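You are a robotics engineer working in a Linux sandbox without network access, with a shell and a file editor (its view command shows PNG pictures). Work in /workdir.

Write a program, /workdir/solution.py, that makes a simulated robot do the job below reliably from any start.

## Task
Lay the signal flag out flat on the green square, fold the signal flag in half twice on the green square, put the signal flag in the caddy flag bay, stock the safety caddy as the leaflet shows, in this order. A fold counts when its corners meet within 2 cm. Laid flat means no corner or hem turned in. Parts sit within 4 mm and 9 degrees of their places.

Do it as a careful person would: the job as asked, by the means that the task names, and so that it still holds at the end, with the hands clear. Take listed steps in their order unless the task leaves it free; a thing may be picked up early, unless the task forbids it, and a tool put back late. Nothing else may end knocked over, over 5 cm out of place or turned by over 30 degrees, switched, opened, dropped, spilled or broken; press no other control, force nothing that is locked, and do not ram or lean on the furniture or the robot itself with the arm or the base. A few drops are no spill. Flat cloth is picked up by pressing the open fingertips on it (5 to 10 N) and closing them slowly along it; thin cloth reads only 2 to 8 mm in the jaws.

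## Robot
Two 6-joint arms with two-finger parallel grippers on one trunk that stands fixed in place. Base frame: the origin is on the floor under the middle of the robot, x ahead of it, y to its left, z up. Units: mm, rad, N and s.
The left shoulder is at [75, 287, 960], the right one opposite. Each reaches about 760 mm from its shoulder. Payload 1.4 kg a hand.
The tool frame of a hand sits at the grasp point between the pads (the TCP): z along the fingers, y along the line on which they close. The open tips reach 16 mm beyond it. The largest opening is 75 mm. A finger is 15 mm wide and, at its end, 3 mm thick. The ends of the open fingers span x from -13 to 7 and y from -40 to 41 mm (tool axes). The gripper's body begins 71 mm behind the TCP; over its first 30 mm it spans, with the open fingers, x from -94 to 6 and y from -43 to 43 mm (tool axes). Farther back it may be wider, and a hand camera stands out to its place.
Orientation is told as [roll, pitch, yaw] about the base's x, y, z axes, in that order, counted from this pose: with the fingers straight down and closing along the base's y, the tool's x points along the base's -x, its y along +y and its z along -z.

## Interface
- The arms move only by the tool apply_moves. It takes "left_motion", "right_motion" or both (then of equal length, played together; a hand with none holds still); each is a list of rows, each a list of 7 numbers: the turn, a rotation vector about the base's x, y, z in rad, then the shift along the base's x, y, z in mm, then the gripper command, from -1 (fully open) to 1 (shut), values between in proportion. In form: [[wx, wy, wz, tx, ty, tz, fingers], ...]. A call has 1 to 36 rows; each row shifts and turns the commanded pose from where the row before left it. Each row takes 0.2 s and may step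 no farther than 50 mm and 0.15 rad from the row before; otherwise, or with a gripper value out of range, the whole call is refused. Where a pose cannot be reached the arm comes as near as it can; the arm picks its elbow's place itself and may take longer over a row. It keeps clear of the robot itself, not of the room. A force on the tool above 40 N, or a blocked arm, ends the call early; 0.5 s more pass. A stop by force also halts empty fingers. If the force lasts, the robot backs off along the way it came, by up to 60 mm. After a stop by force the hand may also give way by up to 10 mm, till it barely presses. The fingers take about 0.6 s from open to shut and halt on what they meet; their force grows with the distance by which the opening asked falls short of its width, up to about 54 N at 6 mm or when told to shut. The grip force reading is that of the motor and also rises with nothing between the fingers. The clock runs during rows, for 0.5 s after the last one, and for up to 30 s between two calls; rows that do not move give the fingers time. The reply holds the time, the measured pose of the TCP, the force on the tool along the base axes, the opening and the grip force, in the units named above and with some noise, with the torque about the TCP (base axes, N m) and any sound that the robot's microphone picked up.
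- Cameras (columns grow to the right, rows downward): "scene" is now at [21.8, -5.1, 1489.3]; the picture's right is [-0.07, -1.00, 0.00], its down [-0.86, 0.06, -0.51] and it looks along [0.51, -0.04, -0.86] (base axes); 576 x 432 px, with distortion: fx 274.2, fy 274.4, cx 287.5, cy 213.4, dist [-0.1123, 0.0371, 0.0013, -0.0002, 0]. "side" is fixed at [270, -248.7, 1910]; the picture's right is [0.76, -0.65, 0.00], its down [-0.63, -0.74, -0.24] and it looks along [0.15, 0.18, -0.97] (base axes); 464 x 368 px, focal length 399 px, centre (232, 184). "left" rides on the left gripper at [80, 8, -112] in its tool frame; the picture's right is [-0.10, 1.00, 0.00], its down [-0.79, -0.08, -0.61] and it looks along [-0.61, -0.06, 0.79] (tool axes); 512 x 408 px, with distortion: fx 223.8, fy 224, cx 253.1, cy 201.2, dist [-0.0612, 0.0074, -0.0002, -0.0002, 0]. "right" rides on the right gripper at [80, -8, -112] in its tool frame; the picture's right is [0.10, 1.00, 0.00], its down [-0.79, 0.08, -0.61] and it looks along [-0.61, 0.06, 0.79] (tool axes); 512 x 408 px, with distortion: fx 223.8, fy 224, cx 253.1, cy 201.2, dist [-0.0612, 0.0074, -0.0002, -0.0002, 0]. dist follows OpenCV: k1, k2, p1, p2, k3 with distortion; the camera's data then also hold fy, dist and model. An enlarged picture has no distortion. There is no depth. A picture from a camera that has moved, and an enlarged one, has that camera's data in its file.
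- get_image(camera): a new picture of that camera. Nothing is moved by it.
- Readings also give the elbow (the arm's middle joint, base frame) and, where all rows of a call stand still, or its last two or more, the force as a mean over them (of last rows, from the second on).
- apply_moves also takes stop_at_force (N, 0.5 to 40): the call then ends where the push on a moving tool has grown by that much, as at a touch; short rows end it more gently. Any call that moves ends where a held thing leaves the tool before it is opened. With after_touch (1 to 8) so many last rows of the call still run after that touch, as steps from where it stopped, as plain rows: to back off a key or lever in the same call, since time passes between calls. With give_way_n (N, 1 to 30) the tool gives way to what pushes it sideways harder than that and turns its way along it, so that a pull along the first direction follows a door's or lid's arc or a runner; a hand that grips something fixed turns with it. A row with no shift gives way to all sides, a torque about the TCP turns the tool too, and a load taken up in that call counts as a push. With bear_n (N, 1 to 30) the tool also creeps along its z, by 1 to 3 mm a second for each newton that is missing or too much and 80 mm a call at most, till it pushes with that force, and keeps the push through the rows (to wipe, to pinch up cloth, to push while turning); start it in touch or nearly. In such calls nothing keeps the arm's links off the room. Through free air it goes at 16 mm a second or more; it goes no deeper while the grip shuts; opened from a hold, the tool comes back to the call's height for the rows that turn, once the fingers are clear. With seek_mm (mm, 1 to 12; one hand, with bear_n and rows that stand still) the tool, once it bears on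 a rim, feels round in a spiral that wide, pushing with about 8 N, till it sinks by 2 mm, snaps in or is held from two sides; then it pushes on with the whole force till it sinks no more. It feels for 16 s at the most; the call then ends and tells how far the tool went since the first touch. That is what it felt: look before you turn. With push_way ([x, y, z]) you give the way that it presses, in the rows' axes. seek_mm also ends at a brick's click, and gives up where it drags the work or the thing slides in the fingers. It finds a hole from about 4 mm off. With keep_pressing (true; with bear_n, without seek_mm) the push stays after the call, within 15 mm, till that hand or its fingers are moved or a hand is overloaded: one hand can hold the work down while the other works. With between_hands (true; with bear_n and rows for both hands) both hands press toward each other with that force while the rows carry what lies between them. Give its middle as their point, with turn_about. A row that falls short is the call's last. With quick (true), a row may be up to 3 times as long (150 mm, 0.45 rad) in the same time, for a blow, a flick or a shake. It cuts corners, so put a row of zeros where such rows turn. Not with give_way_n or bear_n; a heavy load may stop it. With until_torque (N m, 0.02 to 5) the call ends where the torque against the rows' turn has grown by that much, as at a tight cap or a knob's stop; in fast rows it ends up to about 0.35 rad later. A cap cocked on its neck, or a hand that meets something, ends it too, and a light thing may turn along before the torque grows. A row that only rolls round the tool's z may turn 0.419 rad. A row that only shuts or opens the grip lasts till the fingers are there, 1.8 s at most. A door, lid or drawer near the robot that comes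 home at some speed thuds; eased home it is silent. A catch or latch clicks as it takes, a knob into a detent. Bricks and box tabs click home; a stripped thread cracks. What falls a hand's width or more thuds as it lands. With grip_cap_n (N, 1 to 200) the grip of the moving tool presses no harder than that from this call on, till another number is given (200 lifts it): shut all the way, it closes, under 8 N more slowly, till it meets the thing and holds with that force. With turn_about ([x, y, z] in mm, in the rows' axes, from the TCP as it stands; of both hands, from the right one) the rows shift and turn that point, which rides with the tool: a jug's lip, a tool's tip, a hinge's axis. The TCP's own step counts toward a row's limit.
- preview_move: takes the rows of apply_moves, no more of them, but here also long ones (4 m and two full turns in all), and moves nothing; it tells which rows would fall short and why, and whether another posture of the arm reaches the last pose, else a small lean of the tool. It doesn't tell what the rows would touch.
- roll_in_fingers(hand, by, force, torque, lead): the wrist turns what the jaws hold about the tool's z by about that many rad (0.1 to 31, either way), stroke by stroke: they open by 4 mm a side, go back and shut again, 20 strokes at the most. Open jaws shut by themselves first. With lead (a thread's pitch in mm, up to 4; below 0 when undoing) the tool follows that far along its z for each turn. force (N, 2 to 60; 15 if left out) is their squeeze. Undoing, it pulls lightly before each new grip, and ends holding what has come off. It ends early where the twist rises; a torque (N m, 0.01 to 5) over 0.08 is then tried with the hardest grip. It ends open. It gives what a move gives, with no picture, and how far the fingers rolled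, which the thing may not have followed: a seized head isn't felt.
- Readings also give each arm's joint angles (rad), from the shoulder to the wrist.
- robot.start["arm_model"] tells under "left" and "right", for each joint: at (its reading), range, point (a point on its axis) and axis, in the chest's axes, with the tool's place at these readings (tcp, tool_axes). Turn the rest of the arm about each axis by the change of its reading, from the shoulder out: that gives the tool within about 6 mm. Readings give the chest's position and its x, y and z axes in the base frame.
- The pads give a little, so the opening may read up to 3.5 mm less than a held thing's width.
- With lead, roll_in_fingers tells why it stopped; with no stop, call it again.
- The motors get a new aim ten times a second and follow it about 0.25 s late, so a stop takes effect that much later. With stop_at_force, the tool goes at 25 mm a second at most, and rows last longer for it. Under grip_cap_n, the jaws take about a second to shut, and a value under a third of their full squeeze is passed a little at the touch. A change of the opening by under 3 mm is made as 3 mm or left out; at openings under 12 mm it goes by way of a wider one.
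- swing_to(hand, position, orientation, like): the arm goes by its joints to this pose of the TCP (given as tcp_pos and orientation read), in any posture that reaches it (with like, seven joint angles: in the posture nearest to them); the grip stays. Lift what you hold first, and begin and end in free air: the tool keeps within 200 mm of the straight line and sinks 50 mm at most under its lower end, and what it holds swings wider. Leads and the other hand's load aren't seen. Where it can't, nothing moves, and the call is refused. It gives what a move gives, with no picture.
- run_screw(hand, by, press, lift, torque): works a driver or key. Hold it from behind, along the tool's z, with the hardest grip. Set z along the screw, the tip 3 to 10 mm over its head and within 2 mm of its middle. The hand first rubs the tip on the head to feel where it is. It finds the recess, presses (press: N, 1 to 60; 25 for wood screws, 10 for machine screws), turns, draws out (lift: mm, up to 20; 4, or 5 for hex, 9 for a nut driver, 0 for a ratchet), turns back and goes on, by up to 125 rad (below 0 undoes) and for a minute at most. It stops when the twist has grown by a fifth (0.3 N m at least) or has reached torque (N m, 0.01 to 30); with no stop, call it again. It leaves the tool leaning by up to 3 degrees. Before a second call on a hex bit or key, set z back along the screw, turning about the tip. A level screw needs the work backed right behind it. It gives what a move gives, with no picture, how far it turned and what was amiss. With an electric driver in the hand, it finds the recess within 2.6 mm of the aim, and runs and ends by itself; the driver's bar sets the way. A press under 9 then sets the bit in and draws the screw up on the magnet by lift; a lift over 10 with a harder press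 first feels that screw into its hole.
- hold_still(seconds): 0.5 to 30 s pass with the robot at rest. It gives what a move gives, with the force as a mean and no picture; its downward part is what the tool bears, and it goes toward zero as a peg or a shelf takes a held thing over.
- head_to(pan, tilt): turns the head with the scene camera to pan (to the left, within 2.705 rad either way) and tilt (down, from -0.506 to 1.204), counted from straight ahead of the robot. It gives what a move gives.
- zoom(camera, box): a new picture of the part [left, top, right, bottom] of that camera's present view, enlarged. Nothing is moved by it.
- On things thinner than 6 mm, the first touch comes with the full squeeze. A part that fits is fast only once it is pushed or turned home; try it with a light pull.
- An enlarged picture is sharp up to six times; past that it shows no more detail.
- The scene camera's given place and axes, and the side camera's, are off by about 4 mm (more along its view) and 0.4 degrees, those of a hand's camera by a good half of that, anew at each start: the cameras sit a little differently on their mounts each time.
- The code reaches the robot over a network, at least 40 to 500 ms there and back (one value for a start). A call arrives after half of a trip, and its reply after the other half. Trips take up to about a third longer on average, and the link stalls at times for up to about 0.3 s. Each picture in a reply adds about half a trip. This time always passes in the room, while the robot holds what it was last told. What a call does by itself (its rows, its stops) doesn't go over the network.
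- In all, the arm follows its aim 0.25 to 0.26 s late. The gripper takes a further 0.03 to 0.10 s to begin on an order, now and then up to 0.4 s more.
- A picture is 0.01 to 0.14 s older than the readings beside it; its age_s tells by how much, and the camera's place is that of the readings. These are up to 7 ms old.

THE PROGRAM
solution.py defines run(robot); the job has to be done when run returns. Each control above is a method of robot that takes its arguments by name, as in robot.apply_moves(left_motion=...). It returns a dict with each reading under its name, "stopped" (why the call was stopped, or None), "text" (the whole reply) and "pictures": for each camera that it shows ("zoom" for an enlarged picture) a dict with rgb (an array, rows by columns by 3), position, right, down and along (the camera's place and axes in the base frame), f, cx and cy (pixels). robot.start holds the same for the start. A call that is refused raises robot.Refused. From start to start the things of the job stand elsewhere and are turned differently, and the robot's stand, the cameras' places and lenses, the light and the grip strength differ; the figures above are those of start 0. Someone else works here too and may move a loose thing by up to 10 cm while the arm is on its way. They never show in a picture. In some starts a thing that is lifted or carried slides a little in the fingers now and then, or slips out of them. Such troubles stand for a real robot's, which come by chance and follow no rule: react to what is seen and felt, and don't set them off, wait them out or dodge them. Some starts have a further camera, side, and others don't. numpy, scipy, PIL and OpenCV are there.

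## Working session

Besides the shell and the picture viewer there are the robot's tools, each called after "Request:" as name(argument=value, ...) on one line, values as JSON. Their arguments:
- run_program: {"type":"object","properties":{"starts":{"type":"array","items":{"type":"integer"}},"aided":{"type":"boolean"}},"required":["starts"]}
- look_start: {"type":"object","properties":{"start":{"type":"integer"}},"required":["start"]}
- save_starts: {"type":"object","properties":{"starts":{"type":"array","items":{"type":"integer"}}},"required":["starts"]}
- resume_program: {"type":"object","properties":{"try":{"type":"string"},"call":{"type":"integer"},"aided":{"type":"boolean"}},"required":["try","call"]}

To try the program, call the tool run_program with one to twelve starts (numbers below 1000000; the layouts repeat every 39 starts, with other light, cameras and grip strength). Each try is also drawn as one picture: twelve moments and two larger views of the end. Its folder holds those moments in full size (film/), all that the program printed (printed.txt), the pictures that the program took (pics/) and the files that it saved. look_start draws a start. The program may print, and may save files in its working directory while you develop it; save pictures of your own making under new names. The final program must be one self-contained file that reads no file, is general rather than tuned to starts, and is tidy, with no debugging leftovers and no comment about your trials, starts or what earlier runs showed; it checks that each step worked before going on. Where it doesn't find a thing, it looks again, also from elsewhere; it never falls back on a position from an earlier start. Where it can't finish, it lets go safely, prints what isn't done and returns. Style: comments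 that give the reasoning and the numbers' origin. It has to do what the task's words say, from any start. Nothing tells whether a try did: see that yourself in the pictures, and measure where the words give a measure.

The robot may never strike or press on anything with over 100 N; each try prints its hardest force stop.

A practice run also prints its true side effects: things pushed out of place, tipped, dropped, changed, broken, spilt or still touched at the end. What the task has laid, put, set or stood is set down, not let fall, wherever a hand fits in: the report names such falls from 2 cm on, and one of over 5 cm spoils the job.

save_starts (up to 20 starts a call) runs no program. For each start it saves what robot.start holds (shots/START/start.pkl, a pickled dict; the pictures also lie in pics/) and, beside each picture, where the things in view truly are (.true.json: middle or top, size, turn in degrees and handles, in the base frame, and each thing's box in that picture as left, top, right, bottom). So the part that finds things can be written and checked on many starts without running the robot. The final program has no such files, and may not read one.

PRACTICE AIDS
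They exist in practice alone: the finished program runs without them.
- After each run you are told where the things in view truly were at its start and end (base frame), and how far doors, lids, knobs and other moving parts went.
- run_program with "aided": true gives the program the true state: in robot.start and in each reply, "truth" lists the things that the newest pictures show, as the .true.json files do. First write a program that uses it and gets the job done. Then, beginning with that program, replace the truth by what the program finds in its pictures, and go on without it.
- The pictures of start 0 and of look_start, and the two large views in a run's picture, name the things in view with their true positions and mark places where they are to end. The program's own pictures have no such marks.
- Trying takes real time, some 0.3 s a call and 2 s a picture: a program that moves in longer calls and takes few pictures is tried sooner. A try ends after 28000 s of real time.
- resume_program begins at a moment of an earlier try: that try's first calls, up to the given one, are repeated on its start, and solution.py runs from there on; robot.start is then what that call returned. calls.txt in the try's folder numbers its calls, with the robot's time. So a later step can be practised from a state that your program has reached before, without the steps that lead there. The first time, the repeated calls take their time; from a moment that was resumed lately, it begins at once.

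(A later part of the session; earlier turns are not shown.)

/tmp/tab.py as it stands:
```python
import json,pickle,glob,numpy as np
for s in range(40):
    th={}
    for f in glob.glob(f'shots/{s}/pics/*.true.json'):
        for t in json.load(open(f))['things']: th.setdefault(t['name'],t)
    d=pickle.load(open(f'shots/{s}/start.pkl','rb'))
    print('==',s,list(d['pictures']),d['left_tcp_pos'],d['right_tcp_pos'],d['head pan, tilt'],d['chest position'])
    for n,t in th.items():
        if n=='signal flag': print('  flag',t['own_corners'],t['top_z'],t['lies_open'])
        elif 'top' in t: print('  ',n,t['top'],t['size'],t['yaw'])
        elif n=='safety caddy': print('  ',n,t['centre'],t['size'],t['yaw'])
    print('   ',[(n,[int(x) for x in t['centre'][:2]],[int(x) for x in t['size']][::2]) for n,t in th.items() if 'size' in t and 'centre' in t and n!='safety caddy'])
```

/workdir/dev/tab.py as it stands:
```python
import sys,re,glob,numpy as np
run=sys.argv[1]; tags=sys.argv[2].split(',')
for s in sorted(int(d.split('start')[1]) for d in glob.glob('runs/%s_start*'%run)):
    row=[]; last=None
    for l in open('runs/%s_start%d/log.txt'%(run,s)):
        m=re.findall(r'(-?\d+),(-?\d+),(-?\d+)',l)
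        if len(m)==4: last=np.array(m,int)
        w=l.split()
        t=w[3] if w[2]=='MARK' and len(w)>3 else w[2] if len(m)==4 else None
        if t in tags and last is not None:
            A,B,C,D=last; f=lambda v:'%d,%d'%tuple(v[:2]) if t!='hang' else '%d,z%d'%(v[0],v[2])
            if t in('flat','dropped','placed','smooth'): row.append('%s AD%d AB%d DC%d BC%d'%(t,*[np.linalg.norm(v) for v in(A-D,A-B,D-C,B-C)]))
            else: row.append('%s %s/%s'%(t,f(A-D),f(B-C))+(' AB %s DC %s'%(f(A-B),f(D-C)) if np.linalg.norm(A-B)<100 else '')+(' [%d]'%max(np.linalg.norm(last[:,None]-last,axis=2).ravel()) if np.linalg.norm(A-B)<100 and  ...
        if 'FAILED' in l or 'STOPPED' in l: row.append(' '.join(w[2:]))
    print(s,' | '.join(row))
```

```bash
cd /workdir && python3 dev/tab.py 132 flat,one,hang,two,BAY; wc -l src/*.py dev/devhead.py
```

```text
1 flat AD291 AB378 DC372 BC305 | one -2,12/6,7 | hang -5,z-23/-8,z-4 AB -21,z-6 DC -24,z13 | two -4,15/-13,8 AB -12,5 DC -21,-2 [32] | BAY -10,19/-3,0 AB -17,9 DC -10,-10 [27]
2 flat AD293 AB379 DC373 BC305 | STOPPED stopped in row 13 (left hand): the held thing left the tool; the commanded pose is now the measured one | one -191,25/-96,21 | hang -176,z53/-75,z13 | two -181,-63/-91,-13 | BAY -156,-17/-86,-11 AB -71,-2 DC -1,4 [159]
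3 flat AD301 AB375 DC377 BC304 | STOPPED stopped in row 8 (left hand): the held thing left the tool; the commanded pose is now the measured one | one -248,40/-56,20 | hang -180,z49/-48,z8 | two -162,-66/-52,4 | BAY -140,-22/-41,2
4 flat AD286 AB375 DC373 BC305 | one 6,4/0,2 | hang -3,z-16/6,z2 AB -10,z-3 DC -1,z15 | two 3,8/-12,10 AB -4,9 DC -19,11 [24] | BAY -2,17/-15,18 AB -3,3 DC -16,4 [27]
5 flat AD303 AB373 DC378 BC305 | one -15,5/5,13 | hang -9,z-13/-9,z3 AB -14,z2 DC -14,z18 | two -3,5/-12,-3 AB -19,4 DC -28,-4 [34] | BAY -8,8/-7,-7 AB -21,3 DC -20,-12 [32]
6 flat AD299 AB374 DC374 BC305 | one -12,18/13,16 | hang 1,z-22/-1,z3 AB -4,z-13 DC -6,z12 | two -1,23/-2,1 AB 7,18 DC 6,-4 [23] | BAY -5,25/4,-5 AB 8,16 DC 17,-14 [25]
7 flat AD290 AB374 DC376 BC304 | one 6,7/12,8 | hang 8,z-24/0,z0 AB 5,z-12 DC -3,z12 | STOPPED out of reach | two 2,20/0,0 AB 2,17 DC 0,-3 [20] | BAY 4,17/3,-5 AB 5,12 DC 4,-10 [17]
8 flat AD295 AB376 DC370 BC305 | one 7,9/6,3 | hang 11,z-10/-5,z-5 AB 12,z7 DC -4,z12 | two 8,9/-16,10 AB 19,-4 DC -5,-3 [20] | BAY 3,13/-7,2 AB 19,-7 DC 9,-18 [25]
9 flat AD301 AB374 DC376 BC304 | one 2,2/4,6 | hang 10,z-4/-1,z2 AB 12,z8 DC 1,z14 | two 13,-4/-4,2 AB 16,-3 DC -1,3 [16] | BAY 13,-2/2,-4 AB 16,-2 DC 5,-4 [20]
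10 flat AD293 AB376 DC376 BC305 | one -4,6/-27,33 | hang 5,z-9/-36,z21 AB 10,z-17 DC -31,z13 | two -1,10/-36,-26 AB 12,25 DC -23,-11 [46] | BAY -9,31/-30,-21 AB 11,27 DC -10,-25 [38]
11 flat AD301 AB377 DC378 BC304 | one -4,12/13,17 | hang 11,z-14/-22,z-8 AB -4,z8 DC -37,z14 | two 3,11/-27,14 AB -10,-1 DC -40,2 [40] | BAY -10,33/-20,14 AB -6,-7 DC -16,-26 [41]
12 flat AD301 AB376 DC376 BC304 | one -42,-2/-11,8 | hang -32,z6/-25,z-4 AB -31,z13 DC -24,z3 | two -32,-10/-36,11 AB -20,-15 DC -24,6 [56] | BAY -36,0/-34,16 AB -25,-17 DC -23,-1 [59]
    41 src/00_head.py
   291 src/10_geometry.py
   328 src/20_arm.py
   194 src/30_bench.py
   119 src/40_flag.py
   397 src/50_cloth.py
   165 src/60_parts.py
   582 src/70_stock.py
   160 dev/devhead.py
  2277 total
```

```bash
cd /workdir && cat src/50_cloth.py
```

```text
# ---------------------------------------------------------------------------
# Handling the flag
# ---------------------------------------------------------------------------
NEAREST_TIP = 260.0      # nearer than this, a spun hand's camera meets the robot's own deck
HOLDS_CLOTH = 0.7        # empty jaws read 0.0; two layers about 1.8
STILL = np.zeros(3)


def pressing(force):
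    return {"bear_n": force, "push_way": [0, 0, -1]}


def lower(hands, opening, heights):
    """Bring fingertips over their spots, {arm: (xy, axes)}, and down by stages. Each stage
    steers out what the joints' friction left of the one before."""
    for arm, (xy, R) in hands.items():
        arm.travel(tcp_for(at_height(xy, 60), R), R, opening)
    follow({arm: [(tcp_for(at_height(xy, heights[0] + 10), R), R)] for arm, (xy, R) in hands.items()},
           step=25, rest=2)
    for height in heights:
        ease({arm: at_height(xy, height) - arm.tip for arm, (xy, _) in hands.items()}, 3)


def press(hands, opening, force):
    lower(hands, opening, (10, -2))
    ease(dict.fromkeys(hands, STILL), 3, **pressing(force))
    LOG("down", *[x for a, (xy, R) in hands.items() for x in (a.tip - at_height(xy, 0), a.force)])


def unload(arms):
    """Rise off the bench. Pressing has moved the command, so it is taken up anew in free air."""
    ease(dict.fromkeys(arms, 22 * UP), 5)
    for arm in arms:
        arm.resume_from_reading()


def pinch(hands, opening, force):
    """Gather the cloth between pressing fingertips into a ridge, grip it and lift it a little.
    The ridge stands up in the last 19 mm; shutting these at once keeps it from slipping out."""
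    for harder in (0, 2, 4):
        press(hands, opening, force + harder)
        ease(dict.fromkeys(hands, STILL), round((opening - 19) / 4), opening=19, rest=2,
             **pressing(force + harder))
        ease(dict.fromkeys(hands, STILL), 1, opening=0, rest=0)
        unload(hands)
        LOG("pinched", *[a.gap for a in hands])
        hands = {arm: spot for arm, spot in hands.items() if arm.gap < HOLDS_CLOTH}
        if not hands:
            return
    raise Failed("the flag could not be pinched up")


def carry(ways, step=8.0):
    """Take held cloth along {arm: [(fingertip place, axes), ...]} and check that it came along."""
    follow({arm: [arm.leaned(tcp_for(tip, R), R, slack=0.08) for tip, R in way] for arm, way in ways.items()},
           step=step)
    LOG("carried", *[x for a in ways for x in (a.tip, a.gap)])
    return all(arm.gap >= HOLDS_CLOTH for arm in ways)


def upright_pose(arm, xy, R):
    """The TCP's pose with the fingertips on the bench, leaning no more than a firm arm needs."""
    return arm.leaned(tcp_for(at_height(xy, 0), R), R, slack=0.14)


def glide(ways, force):
    """Slide pressing fingertips along {arm: [(xy, axes), ...]}, a place a row."""
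    plans = {}
    for arm, way in ways.items():
        z = (arm.aimed[0] + arm.aimed[1] @ TIP_IN_TOOL)[2]
        poses = [arm.calibration.reading(*arm.leaned(tcp_for(np.r_[xy, z], R), R, slack=0.14)) for xy, R in way]
        plans[arm] = poses, [arm.opening] * len(poses)
    why = play(plans, **pressing(force))
    LOG("glided", *[x for arm, way in ways.items() for x in (arm.tip - at_height(way[-1][0], 0), arm.force)])
    return why


class Tow:
    """The flag dragged from one pose to another, on an arc, by one pressing fingertip.

    The bench's friction acts as at a radius r round the middle of the cloth's weight. On an arc of
    radius R it has no moment about a point r * r / R outside the middle, so the cloth does not
    twist under a fingertip there. A lead along the way keeps it trailing straight."""

    def __init__(self, flag, start, goal):
        self.flag, self.start, self.angle = flag, start, wrap(goal[2] - start[2])
        self.chord = placed(goal, flag.middle) - placed(start, flag.middle)
        way = heading(self.chord) - self.angle / 2 - start[2]
        offset = flag.radius ** 2 * 2 * math.sin(self.angle / 2) / max(length(self.chord), 1.0)
        # Cloth buckles when over about 100 mm of it are pushed ahead of the fingertip.
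        lead = 50.0 if flag.shortfall > 45 else np.clip(min(np.array(FLAG) / 2 / (np.abs(toward(way)) + 1e-9)) - 105, 50, 70)
        self.contact = flag.middle + lead * toward(way) - offset * toward(way + math.pi / 2)
        self.run = 8 * length(self.tip(0.125) - self.tip(0))

    def pose(self, share):
        yaw, turns = self.start[2] + share * self.angle, self.angle / (2 * math.pi)
        run = share * length(self.chord) * np.sinc(share * turns) / np.sinc(turns)
        middle = (placed(self.start, self.flag.middle)
                  + run * toward(heading(self.chord) + (share - 1) * self.angle / 2))
        return np.r_[middle - placed(np.array([0, 0, yaw]), self.flag.middle), yaw]

    def tip(self, share):
        return placed(self.pose(share), self.contact)


class Hold:
    """Pressing fingertips on points of the flag, {arm: own xy}, that slide it about."""

    FORCE = 4.0
    YAWS = {"left": -0.35, "right": 0.45}     # the hands' cameras then stand away from each other

    def __init__(self, pose, contacts, opening=0):
        self.pose, self.contacts = pose, {arm: np.array(own, float) for arm, own in contacts.items()}
        self.yaws = {arm: self.YAWS[arm.side] - pose[2] for arm in contacts}
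        self.trim = 0.0
        press({arm: (xy, upright_pose(arm, xy, R)[1]) for arm, (xy, R) in self.hands(pose).items()}, opening, self.FORCE)
        self.offset = self.excess()

    def line(self):
        """Unit vectors, in the flag's axes, that point away from the other fingertip."""
        middle = np.mean(list(self.contacts.values()), axis=0)
        return {arm: unit(own - middle) for arm, own in self.contacts.items()}

    def excess(self):
        """How much farther apart the fingertips are than their points of the flag."""
        return sum((local(self.pose, arm.tip) - self.contacts[arm]) @ out for arm, out in self.line().items())

    def hands(self, pose):
        return {arm: (placed(pose, self.contacts[arm] + out * self.trim / 2), tool_axes(pose[2] + self.yaws[arm]))
                for arm, out in self.line().items()}

    def reaches(self, pose):
        """Whether the hands get there without leaning by over 42 degrees."""
        poses = {arm: upright_pose(arm, *spot) for arm, spot in self.hands(pose).items()}
        return all(-R[2, 2] > math.cos(math.radians(42)) and arm.slack(p, R) >= 0.14 for arm, (p, R) in poses.items())

    def slide(self, goal, wider=0.0):
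        """Take the flag to a pose while the fingertips draw apart by some mm. The joints' friction
        would let their distance stray by up to 10 mm, so it is steered every 12 rows."""
        start, before, after = self.pose, self.hands(self.pose), self.hands(goal)
        goal = np.r_[goal[:2], start[2] + wrap(goal[2] - start[2])]
        count = max(math.ceil(max(length(after[arm][0] - before[arm][0]) for arm in before) / 3.5),
                    math.ceil(abs(wider) / 2.5), 3)
        for part in np.array_split(np.arange(1, count + 1), math.ceil(count / 12)):
            correction, rows = -0.8 * (self.excess() - self.offset), []
            for k in part:
                for arm, out in self.line().items():
                    self.contacts[arm] += out * wider / 2 / count
                self.trim += correction / len(part)
                self.pose = start + (goal - start) * k / count
                rows.append(self.hands(self.pose))
            glide({arm: [row[arm] for row in rows] for arm in self.contacts}, self.FORCE)
            LOG("spacing", self.excess() - self.offset, self.trim)

    def wait(self, rows):
        ease(dict.fromkeys(self.contacts, STILL), rows, **pressing(self.FORCE))

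    def release(self):
        unload(list(self.contacts))


class FlagWork:
    """Flattens, folds and stows the flag. The left hand works alone unless said otherwise."""

    def __init__(self, bench):
        self.bench, self.left, self.right = bench, bench.left, bench.right

    def on_square(self, x, y, yaw=0.0):
        return np.r_[placed(self.bench.square, (x, y)), self.bench.square[2] + yaw]

    def views(self):
        """Wide pictures of the flag's side of the bench, each from another turn of the head."""
        self.bench.park(self.left)
        self.bench.park(self.right)
        for pan, tilt in ((0.25, 1.0), (-0.1, 1.0), (0.6, 0.9)):
            self.bench.face(pan, tilt)
            yield self.bench.overview()

    def look(self):
        for wide in self.views():
            rough = spot_flag(wide, self.on_square(-260, -340)[:2], self.on_square(480, 620)[:2])
            if rough is not None:
                view = self.bench.close_up(at_height(placed(rough, box_corners(FLAG, 30)), 0))
                flag = Spread(view, rough)
                DEV_spread(self.bench, view, flag)
                if flag.seen:
                    return flag
        raise Failed("the flag was not found")

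    def look_folded(self):
        corners = placed(self.bench.square, box_corners(SQUARE, 8))
        for _ in self.views():
            view = self.bench.close_up(at_height(corners, 0))
            folded = Folded(view, corners.min(0), corners.max(0))
            DEV_folded(self.bench, view, folded)
            if folded.seen:
                return folded
        raise Failed("the folded flag was not found")

    # ----- towing -----------------------------------------------------------
    def trespass(self, tow):
        """By how many mm in all a tow breaks its bounds: the fingertip on the cloth, clear of the
        flap's roll and in easy reach; the cloth on the bench, clear of caddy and leaflet."""
        flag, (x, y) = tow.flag, tow.contact
        excess = [abs(x) - 125, y - HOIST + 30, HOIST - y - flag.reach(np.clip(x, -130, 130)) + 45]
        hull = box_corners(FLAG)
        hull[2:, 1] = HOIST - flag.reach(-130), HOIST - flag.reach(130)
        for share in (0.25, 0.5, 0.75):
            x, y = local(self.bench.square, placed(tow.pose(share), hull)).T
            excess += [BENCH_FRONT - 70 - x.min(), x.max() - 340, -222 - y.min(), y.max() - BENCH_LEFT]
        for share in (0, 0.5, 1):
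            tip = tow.tip(share)
            excess += [NEAREST_TIP - tip[0], length(tip - ARM_BASE["left"][:2]) - 570]
        return np.maximum(excess, 0).sum()

    def next_tow(self, flag, goals):
        """The shortest tow to one of the goals, or else the first of two by way of another pose."""
        def cost(*tows):
            return sum(100 + tow.run + 20 * self.trespass(tow) for tow in tows)

        direct = min((Tow(flag, flag.pose, goal) for goal in goals), key=cost)
        if self.trespass(direct) == 0:
            return direct
        goal, ticks = direct.pose(1), np.r_[-180:181:45.0, -20, 20]
        stops = [np.r_[(flag.pose[:2] + goal[:2]) / 2 + (x, y), flag.pose[2] + share * direct.angle]
                 for x in ticks for y in ticks for share in (0, 0.5, 1)]
        plans = [(direct,)] + [(Tow(flag, flag.pose, stop), Tow(flag, stop, goal)) for stop in stops]
        return min(plans, key=lambda tows: cost(*tows))[0]

    def tow(self, tow):
        arm = self.left
        shares = np.linspace(0, 1, math.ceil(max(tow.run / 3.5, abs(tow.angle) / 0.05)) + 1)
        tips = [tow.tip(share) for share in shares]
        yaw = np.mean([arm.azimuth(tip) for tip in tips]) - tow.angle / 2
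        axes = [tool_axes(yaw + share * tow.angle) for share in shares]
        LOG("tow", tow.contact, tips[0], tips[-1], tow.pose(1) * [1, 1, 57.3], self.trespass(tow))
        press({arm: (tips[0], upright_pose(arm, tips[0], axes[0])[1])}, 0, 3)
        glide({arm: list(zip(tips, axes))[1:]}, 3)
        unload([arm])

    def bring(self, flag, goals, within_mm, within_degrees):
        """Tow the flag until it lies at one of the goals."""
        for _ in range(6):
            if any(length(goal[:2] - flag.pose[:2]) < within_mm
                   and abs(wrap(goal[2] - flag.pose[2])) < math.radians(within_degrees) for goal in goals):
                return flag
            self.tow(self.next_tow(flag, goals))
            flag = self.look()
        raise Failed("the flag could not be drawn into place")

    # ----- laying it flat ---------------------------------------------------
    def drop_flap(self, flag, push_to):
        """Push the flag over the bench's front edge until the flap falls open, and draw it back."""
        corner, yaw = flag.flap_corner, math.radians(-104)

        def at_edge(inside):
            """The pose with the flap's corner so far inside the edge."""
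            return self.on_square(BENCH_FRONT + inside - placed(np.array([0, 0, yaw]), corner)[0], -33, yaw)

        flag = self.bring(flag, [at_edge(148)], 25, 8)
        DEV_mark(self, "edge")
        hold = Hold(flag.pose, {self.left: (0, corner[1] - 38)})
        hold.slide(at_edge(110))
        hold.release()
        flag = self.look()
        y = min(corner[1] + 75, HOIST - 30)
        hold = Hold(flag.pose, {self.left: (-120, y), self.right: (120, y)})
        hold.slide(at_edge(66), wider=-8)
        hold.slide(at_edge(push_to))
        hold.wait(6)
        DEV_truth(self.bench, "hung")
        side = local(self.bench.square, hold.pose)[1]
        hold.slide(self.on_square(-170, side, -math.pi / 2))
        goals = [self.on_square(x, side, -math.pi / 2) for x in range(0, -170, -10)]
        hold.slide(next(filter(hold.reaches, goals), goals[-1]))
        DEV_truth(self.bench, "back")
        hold.release()

    def nudge(self, start, end):
        """Slide a pressing fingertip from one spot to another."""
        arm = self.left
        R = tool_axes(arm.azimuth(start)) if V.get('narrow') is None else arm.level_axes([start, end], heading(end - start) + V['narrow'] * math.pi / 2)
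        press({arm: (start, upright_pose(arm, start, R)[1])}, 0, 3)
        glide({arm: [(xy, R) for xy in np.linspace(start, end, math.ceil(length(end - start) / 2.5) + 1)[1:]]}, 3)
        unload([arm])

    def lay_flat(self):
        flag = self.look()
        for push_to in (38, 15, 0):
            if flag.shortfall > 45:
                self.drop_flap(flag, push_to)
                flag = self.look()
                DEV_mark(self, "dropped")
        if flag.shortfall > 45:
            raise Failed("the flag would not lie flat")
        # Within the square, it goes toward where both hands reach it best.
        return self.bring(flag, [self.on_square(np.clip(430 - self.bench.square[0], -8, 10), -5)], 11, 3)

    # ----- folding ----------------------------------------------------------
    def fold_lengthwise(self, flag):
        """Both hands pinch the long middle line at its ends and lift it, so that the halves hang
        side by side. Drawn toward the robot as they sink, these lie down one on the other."""
        yaw, fly = flag.pose[2], HOIST - flag.reach(0) + 18
        spots = {self.left: placed(flag.pose, (np.mean(flag.sides(HOIST - BAND - 12)) + 1, HOIST - 18)),
                 self.right: placed(flag.pose, (np.mean(flag.sides(fly)) + V['fly'], fly))}
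        hands = {arm: (xy, arm.level_axes([xy], yaw)) for arm, xy in spots.items()}
        LOG("spots", *spots.values())
        pinch(hands, 44, 7)
        DEV_truth(self.bench, "pinched")
        # Forward, height, and how far the fingers lean (share of 32 degrees) to lay the crease over.
        way = np.array([(0, 80, 0), (40, 135, 0.3), (90, 140, 0.7), (30, 112, 1), (-15, 80, 1),
                        (-55, 45, 1), (-90, 10, 1)])
        way[1:, 0] += max(0, 325 - min(xy[0] for xy in spots.values()) + 90) * np.minimum(way[1:, 2] / 0.7, 1)
        axis = np.r_[toward(yaw - math.pi / 2), 0] * math.radians(32)
        ways = {arm: [(at_height(xy + forward * toward(yaw), height), turn(lean * axis) @ R)
                      for forward, height, lean in way] for arm, (xy, R) in hands.items()}
        carry({arm: way[:3] for arm, way in ways.items()})
        DEV_truth(self.bench, "up")
        LOG("pull", self.left.force, self.right.force)
        held = carry({arm: way[3:] for arm, way in ways.items()})
        DEV_truth(self.bench, "laid")
        ease(dict.fromkeys(hands, 5 * UP), 4, opening=22)
        ease(dict.fromkeys(hands, np.r_[-20 * toward(yaw), 60]), 6)
        return held

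    def fold_across(self, strip):
        """The strip is lifted by its middle and laid down doubled in the same way."""
        arm, yaw = self.left, strip.pose[2]
        y = strip.span(1, 0, width=100).mean() + DEV_bias()
        near, far = strip.span(0, y, width=60)
        R = tool_axes(yaw)
        # Only beside the crease does a pinch raise both layers. The ridge runs right across and
        # stays standing, so it can be taken again in its middle, from where the strip hangs square.
        start, middle = placed(strip.pose, [(near + 15, y), ((near + far) / 2 - 3, y)])
        LOG("spots", start, middle)
        pinch({arm: (start, R)}, 72, 6)
        carry({arm: [(at_height(start, 32), R)]})
        ease({arm: STILL}, 6, opening=72)
        DEV_truth(self.bench, "ridge")
        arm.go(tcp_for(at_height(middle, 32), R), R, step=8)
        arm.shift(at_height(middle, 8) - arm.tip, step=6, rest=1)
        if V['press']:
            ease({arm: at_height(middle, -2) - arm.tip}, 3)
            ease({arm: STILL}, 3, **pressing(5))
            ease({arm: STILL}, 10, opening=19, rest=1, **pressing(5))
        else:
            ease({arm: STILL}, 8, opening=19, rest=0)
        ease({arm: STILL}, 1, opening=0, rest=0)
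        if V['press']:
            unload([arm])
        DEV_truth(self.bench, "regrip")
        # A long shallow drag draws the under half out straight. It ends where the right hand
        # can reach the fold, with room for a finger between fold and caddy.
        x, square = max(-95, 300 - self.bench.square[0]), tool_axes(self.bench.square[2])
        held = carry({arm: [(at_height(middle, 180), R)]}, step=10)
        DEV_truth(self.bench, "hang")
        carry({arm: [(at_height(self.on_square(x, y), 190), square) for y in (100, 200)]}, step=20)
        way = [(160, 160), (100, 140), (20, 115), (-60, 80), (-110, 50), (-140, 20)]
        held &= carry({arm: [(at_height(self.on_square(x, y), height), square) for y, height in way]}, step=10)
        ease({arm: STILL}, 4, opening=30)
        ease({arm: np.array([0, -10, 70])}, 6)
        return held

    def square_up(self, packet):
        """Push in what sticks out at the loose corners, first at the far edge, then at the end."""
        depth = V['depth']; V['narrow'] = V['side']
        left = packet.span(1, packet.size[0] / 2 - 25, width=40)[1]
        far = packet.span(0, left - 28, width=40)[1]
        self.nudge(*placed(packet.pose, [(far + 14, left - 30), (far - depth, left - 30)]))
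        DEV_truth(self.bench, "xpush")
        self.nudge(*placed(packet.pose, [(far - depth - 12, left + 14), (far - depth - 12, left - depth)]))

    def stow(self, packet):
        """The right hand takes all four layers at the last fold: one finger pins them while the
        other sweeps the fold up against it. The packet then trails over the wall into the bay."""
        arm, opening, bite = self.right, 56, DEV_bite()
        x = packet.span(0, 0, width=100).mean()
        left = toward(packet.pose[2] + math.pi / 2)
        pin = placed(packet.pose, (x, packet.span(1, x)[0] + bite))
        spot = pin - left * (opening / 2 + 1.5)
        R = arm.level_axes([spot, pin], heading(left))
        lower({arm: (spot, R)}, opening, (25, 12, 0))
        ease({arm: STILL}, 3, **pressing(6))
        ease({arm: np.r_[left * (opening - 19) / 2, 0]}, 10, opening=19, rest=2, **pressing(6))
        ease({arm: np.r_[left * 7, 0]}, 1, opening=0, rest=0)
        unload([arm])
        DEV_truth(self.bench, "nose")
        # Along the bay's middle line, from its left wall: y and height.
        way = [(150, 58), (112, 62), (40, 55), (-30, 40), (-76, 20)]
        caddy, upright = self.bench.caddy, tool_axes(self.bench.caddy[2])
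        held = carry({arm: [(at_height(pin - 10 * left, 45), R)]
                      + [(at_height(placed(caddy, (BAY_MIDDLE[0], y)), height), upright) for y, height in way]})
        ease({arm: STILL}, 4, opening=22)
        ease({arm: 70 * UP}, 7)
        return held
```

```bash
cd /workdir && cat dev/devhead.py dev/e132.py dev/tab.py
```

```text
import pickle, time, os
np.set_printoptions(precision=2,suppress=True,linewidth=190)
T0=time.time()
_log=open('log.txt','w')
class Counted:
    def __init__(s,robot,n=0): s.r=robot; s.n=n; s.start=robot.start; s.Refused=robot.Refused; s.last=None; s.truth={}; s.trace=open('trace.txt','w'); global ROBOT; ROBOT=s
    def __getattr__(s,k):
        f=getattr(s.r,k)
        def call(**a):
            if s.n>V.get('limit',9999): raise SystemExit
            s.n+=1; r=f(**a); s.last=r
            for t in r.get('truth',[]) or []: s.truth[t['name']]=t
            if 'clock' in r:
                for h in ('left','right'):
                    if h+'_motion' in a or a.get('hand')==h: print(s.n,r['clock'],h,len(a.get(h+'_motion',[])),{x:y for x,y in a.items() if 'motion' not in x},r[h+'_tcp_pos'],r[h+'_orientation'],r[h+'_wrist_force'],r[h+'_ft_torque'],r[h+'_finger_gap'],r[h+'_grip_force'],r['stopped'],[l for l in r['text'].split('\n') if 'sound' in l or 'hear' in l or 'short' in l],file=s.trace,flush=True)
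            return r
        return call
ROBOT=None
def LOG(*a): print('%4.0f #%d'%(time.time()-T0,ROBOT.n if ROBOT else 0),*[round(float(x),2) if isinstance(x,(float,np.floating)) else x for x in a],file=_log,flush=True)
def _flat(o):
    if isinstance(o,(list,tuple)): return type(o)(_flat(x) for x in o)
    if isinstance(o,dict): return {k:_flat(v) for k,v in o.items()}
    if isinstance(o,Counted): return {'__robot__':1}
    if type(o).__name__ in globals() and hasattr(o,'__dict__'): return {'__cls__':type(o).__name__,'d':_flat(vars(o))}
    return o
def _unflat(o):
    if isinstance(o,(list,tuple)): return type(o)(_unflat(x) for x in o)
    if isinstance(o,dict):
        if '__robot__' in o: return ROBOT
        if '__cls__' in o:
            x=object.__new__(globals()[o['__cls__']]); vars(x).update(_unflat(o['d'])); return x
        return {k:_unflat(v) for k,v in o.items()}
    return o
def mark(b,tag=''):
    pickle.dump(_flat(b),open('state_%d.pkl'%ROBOT.n,'wb')); LOG('MARK',tag)
def restore(robot,run,n):
    Counted(robot,n); return _unflat(pickle.load(open('/workdir/runs/%s/state_%d.pkl'%(run,n),'rb')))
def snap(b,pts,tag):
    v=b.close_up(pts); cv2.imwrite('s%03d_%s.png'%(ROBOT.n,tag),v.rgb[:,:,::-1]); t=ROBOT.truth.get('signal flag')
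    if t: LOG('snap',tag,str(t['own_corners']).replace('.0','').replace(' ',''),t['top_z'],t['lies_open'])
    return v
def snap_sq(b,tag): return snap(b,np.vstack([at_height(placed(b.square,box_corners(SQUARE,40)),h) for h in (0,120)]),tag)
def snap_at(b,p,tag,r=70): return snap(b,np.array(p)+r*np.array([[1,1,0],[-1,-1,0],[1,-1,0],[-1,1,0]]),tag)
def snap_hand(b,arm,tag):
    v=b.enlarge(arm.side,arm.lens.at(*arm.camera_pose(*arm.pose)),arm.pose[0]+np.array([[-45,-75,-10],[-45,75,-10],[30,0,20]])@(arm.pose[1]@FINGERS_DOWN).T); cv2.imwrite('s%03d_%s.png'%(ROBOT.n,tag),v.rgb[:,:,::-1])
def snap_side(b,p,tag,r=120):
    v=b.enlarge('side',View(ROBOT.r.get_image(camera='side')['pictures']['side']),np.array(p)+r*np.array([[1,1,0],[-1,-1,0],[1,-1,0],[-1,1,0]])); ROBOT.n+=1; cv2.imwrite('s%03d_%s.png'%(ROBOT.n,tag),v.rgb[:,:,::-1])
def world(b,p):
    "true base-frame point -> the program's frame"
    t=ROBOT.truth['green square']['top']
    return placed(b.square,np.array(p,float)[...,:2]-t[:2])
def start_up(robot):
    b=Bench(Counted(robot)); L,R=b.left,b.right
    b.park(L); b.park(R); b.survey()
    G=lambda x,y:placed(b.square,(x,y))
    b.calibrate(L,[(G(-60,-100),230,0),(G(30,-220),200,0),(G(-150,-200),150,.6),(G(-150,130),160,-.7),(G(60,-150),130,-.3),(G(-40,-330),150,0),(G(-100,0),220,0)])
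    b.park(L); C=lambda x,y:placed(b.caddy,(x,y))
    b.calibrate(R,[(C(-60,-60),260,0),(C(40,-100),220,.6),(C(-100,0),160,-.6),(C(60,30),170,0),(C(-60,200),170,0),(C(-140,120),150,.5),(C(20,0),130,0)])
    b.park(R)
    return b
import json,glob
def start_number(robot):
    t={x['name']:x for x in robot.start.get('truth',[])}
    if 'signal flag' not in t: return 0
    c=np.array(t['signal flag']['own_corners'])
    def d(s):
        j=json.load(open('/workdir/shots/%d/pics/000_scene.true.json'%s)); j=j if isinstance(j,list) else j['things']
        return length(np.array([x for x in j if x['name']=='signal flag'][0]['own_corners'])-c)
    return min(range(39),key=d)
V={}
def _keep(view,tag):
    cv2.imwrite('s%03d_%s.png'%(ROBOT.n,tag),view.rgb[:,:,::-1]); d={k:x for k,x in vars(view).items() if k not in ('rgb','classes','smooth')}
    pickle.dump((d,dict(ROBOT.truth)),open('s%03d_%s.pkl'%(ROBOT.n,tag),'wb'))
def _tc(b):
    t=ROBOT.truth.get('signal flag')
    if not t or 'green square' not in ROBOT.truth: return None,None
    c=np.array(t['own_corners'],float); c[:,:2]=world(b,c); return c,t
def _gaps(c): return {n:int(round(length(c[i]-c[j]))) for n,i,j in (('AD',0,3),('BC',1,2),('AB',0,1),('DC',3,2),('AC',0,2),('BD',1,3))}
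def _show(c,t): return ' '.join('%d,%d,%d'%(*p[:2],p[2]-740) for p in np.round(c))+' top %d open %.2f'%(t['top_z']-740,t['lies_open'])
def DEV_spread(b,view,f):
    _keep(view,'spread'); c,t=_tc(b); e=''
    if t:
        u=unit(c[3,:2]-c[0,:2]); e=(f.pose-np.r_[(c[0,:2]+c[3,:2])/2+HOIST*np.array([u[1],-u[0]]),heading(u)])*[1,1,57.3]; e='err %s | %s'%(np.round(e,1),_show(c,t))
    LOG('SPREAD',np.round(f.pose*[1,1,57.3]),'reach',[int(f.reach(x)) for x in (-130,-50,20,90,130)],'flat' if f.flat else '',e)
def DEV_folded(b,view,f):
    _keep(view,'folded'); c,t=_tc(b)
    LOG('FOLDED',*((np.round(f.pose*[1,1,57.3]),np.round(f.size)) if f.seen else ()),*((_show(c,t),_gaps(c)) if t else ()))
def DEV_truth(b,tag):
    if not ROBOT.truth: return
    v=b.close_up(at_height(placed(b.square,[[-260,-230],[-260,420],[260,420],[260,-230]]),0)); _keep(v,tag.split()[0]); c,t=_tc(b)
    u=unit(c[3,:2]-c[0,:2]); w=np.array([u[1],-u[0]]); LOG('  ',tag,_show(c,t),'Bw %d Cw %d'%((c[1,:2]-c[0,:2])@w,(c[2,:2]-c[0,:2])@w))
def DEV_mark(o,tag): mark(o.bench,tag)
def DEV_strokes(f,k): return V['strokes'](f,k)
def DEV_drop_opening(): return V['drop']
def DEV_bias(): return V['bias']
def DEV_bite(): return V['bite']
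def start_up(robot):
    b=Bench(Counted(robot)); L,R=b.left,b.right
    b.park(L); b.park(R); b.survey()
    G=lambda x,y:placed(b.square,(x,y))
    b.calibrate(L,[(G(30,-220),200,0),(G(-40,-330),150,0),(G(60,-150),130,-.3),(G(-60,-100),230,0),(G(-110,-200),150,.6),(G(-110,130),160,-.7),(G(-100,0),220,0),(G(-60,300),170,-1.2),(G(0,250),150,.9)])
    b.park(L); C=lambda x,y:placed(b.caddy,(x,y))
    b.calibrate(R,[(C(-60,-60),260,0),(C(40,-100),220,.6),(C(-100,0),170,-.6),(C(60,30),170,0),(C(-60,200),170,0),(C(-120,120),150,.5),(C(20,0),130,0)])
    b.park(R)
    return b
def cloth_all(b,stage=0):
    w=FlagWork(b)
    try:
        if stage<1: flag=w.lay_flat(); mark(b,'flat')
        if stage<2: w.fold_lengthwise(flag if stage<1 else w.look()); strip=w.look_folded(); mark(b,'one')
        if stage<3: w.fold_across(strip if stage<2 else w.look_folded()); packet=w.look_folded(); mark(b,'two')
        if V.get('depth'): w.square_up(packet); packet=w.look_folded(); mark(b,'squared')
        w.stow(packet if stage<3 else w.look_folded()); b.park(b.right); b.overview(); v=b.close_up(at_height(placed(b.caddy,box_corners(CADDY,20)),20)); _keep(v,'bay'); c,t=_tc(b); LOG('BAY',_show(c,t),_gaps(c)); mark(b,'stowed')
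    except Failed as e: LOG('FAILED',e)
def auto_restore(robot,run,tag):
    "which of a batch's tries is this a resumption of?"
    r=robot.hold_still(seconds=.5); best=None
    for d in glob.glob('/workdir/runs/%s_start*'%run):
        for l in open(d+'/log.txt'):
            if 'MARK '+tag in l:
                n=int(l.split()[1][1:]); Counted(robot,n+1); b=_unflat(pickle.load(open(d+'/state_%d.pkl'%n,'rb')))
                e=length(b.left.read[0]-r['left_tcp_pos'])+length(b.right.read[0]-r['right_tcp_pos'])
                if best is None or e<best[0]: best=e,d,n
    e,d,n=best; b=restore(robot,os.path.basename(d),n); ROBOT.n+=1; s=int(d.split('start')[-1]); LOG('restored',d,n,e,time.strftime('%H:%M:%S'))
    return b,s
def right_only(robot):
    b=Bench(Counted(robot)); L,R=b.left,b.right
    b.park(L); b.park(R); b.survey(); C=lambda x,y:placed(b.caddy,(x,y))
    b.calibrate(R,[(C(60,-30),190,0),(C(40,-100),220,.6),(C(60,30),170,-.6),(C(-60,200),170,0),(C(-120,120),150,.5),(C(60,0),130,0)])
    return b
def DEV_keep(view,tag,extra=None):
    tag=tag.replace(' ','_'); _keep(view,tag)
    if extra is not None: pickle.dump(extra,open('x%03d_%s.pkl'%(ROBOT.n,tag),'wb'))
def _foot(b,name):
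    t=ROBOT.truth.get(name)
    return None if not t else np.r_[world(b,t['centre']),t['foot_top_z'][0]]
def DEV_error(b,name,foot,axis):
    if name not in ROBOT.truth: return ''
    t=ROBOT.truth[name]; m=foot+axis*SHAPES[name].height/2; return 'err %s tilt %d'%(np.round(m-np.r_[world(b,t['centre']),t['centre'][2]],1),t['tilt'])
def DEV_over(b,name):
    if name not in ROBOT.truth: return ''
    t,c=ROBOT.truth[name],ROBOT.truth['safety caddy']; h=placed(np.r_[c['centre'][:2],math.radians(c['yaw']+90)],HOLES[name][:2])
    return 'true %s z %d tilt %d'%(np.round(t['centre'][:2]-h,1),t['foot_top_z'][0]-774,t['tilt'])
def stock_all(b):
    s=Stock(b)
    try:
        for name in SHAPES: s.stock(name); mark(s,name)
    except Failed as e: LOG('FAILED',e)
    return s
def DEV_drop(s,name,a,way):
    "practice only: let the part fall somewhere on its way"
    share=V.get('drops',{}).pop(name,None)
    if share is None: return False
    k=max(1,int(share*16)); s.arm.go(*a,step=15); rows=[]; at=s.arm.aimed
    for pose in way[1:]:
        rows+=[s.arm.calibration.reading(*r[s.arm]) for r in divide({s.arm:at},{s.arm:pose},22)]; at=pose
    k=int(share*len(rows)); rows=rows[:k+3]; s.arm.play(rows,[0]*k+[60]*(len(rows)-k)); s.arm.fingers(0); LOG('DROPPED',name,share); return True
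def DEV_error(b,name,foot,axis):
    if name not in ROBOT.truth: return ''
    t=ROBOT.truth[name]; m=foot+axis*SHAPES[name].height/2; return 'err %s tilt %d yaw %d/%d'%(np.round(m-np.r_[world(b,t['centre']),t['centre'][2]],1),t['tilt'],t['yaw'],np.degrees(heading(axis)))
def parts(robot,n):
    b=right_only(robot); R=b.right; LOG('start',n); mark(b,'ready')
    s=Stock(b); names=list(SHAPES); V['limit']=480
    V['drops']={names[n%8]:[.2,.5,.8][n%3]}
    for name in SHAPES:
        try: s.stock(name); mark(s,name)
        except Failed as e:
            LOG('FAILED',e); t=ROBOT.truth.get(name); LOG('truth',t)
            if s.holds: break
            s.seated.append(name); s.loose.pop(name,None)
    b.park(R); b.overview()
def run(robot):
    n=start_number(robot)
    try:
        if n>12: return parts(robot,n)
        b=start_up(robot); LOG('start',n); mark(b,'ready')
        V.update(fly=9,press=1,bias=5,bite=32,depth=0,limit=480)
        cloth_all(b)
    except SystemExit: LOG('LIMIT')
import sys,re,glob,numpy as np
run=sys.argv[1]; tags=sys.argv[2].split(',')
for s in sorted(int(d.split('start')[1]) for d in glob.glob('runs/%s_start*'%run)):
    row=[]; last=None
    for l in open('runs/%s_start%d/log.txt'%(run,s)):
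        m=re.findall(r'(-?\d+),(-?\d+),(-?\d+)',l)
        if len(m)==4: last=np.array(m,int)
        w=l.split()
        t=w[3] if w[2]=='MARK' and len(w)>3 else w[2] if len(m)==4 else None
        if t in tags and last is not None:
            A,B,C,D=last; f=lambda v:'%d,%d'%tuple(v[:2]) if t!='hang' else '%d,z%d'%(v[0],v[2])
            if t in('flat','dropped','placed','smooth'): row.append('%s AD%d AB%d DC%d BC%d'%(t,*[np.linalg.norm(v) for v in(A-D,A-B,D-C,B-C)]))
            else: row.append('%s %s/%s'%(t,f(A-D),f(B-C))+(' AB %s DC %s'%(f(A-B),f(D-C)) if np.linalg.norm(A-B)<100 else '')+(' [%d]'%max(np.linalg.norm(last[:,None]-last,axis=2).ravel()) if np.linalg.norm(A-B)<100 and t!='hang' else ''))
        if 'FAILED' in l or 'STOPPED' in l: row.append(' '.join(w[2:]))
    print(s,' | '.join(row))
```

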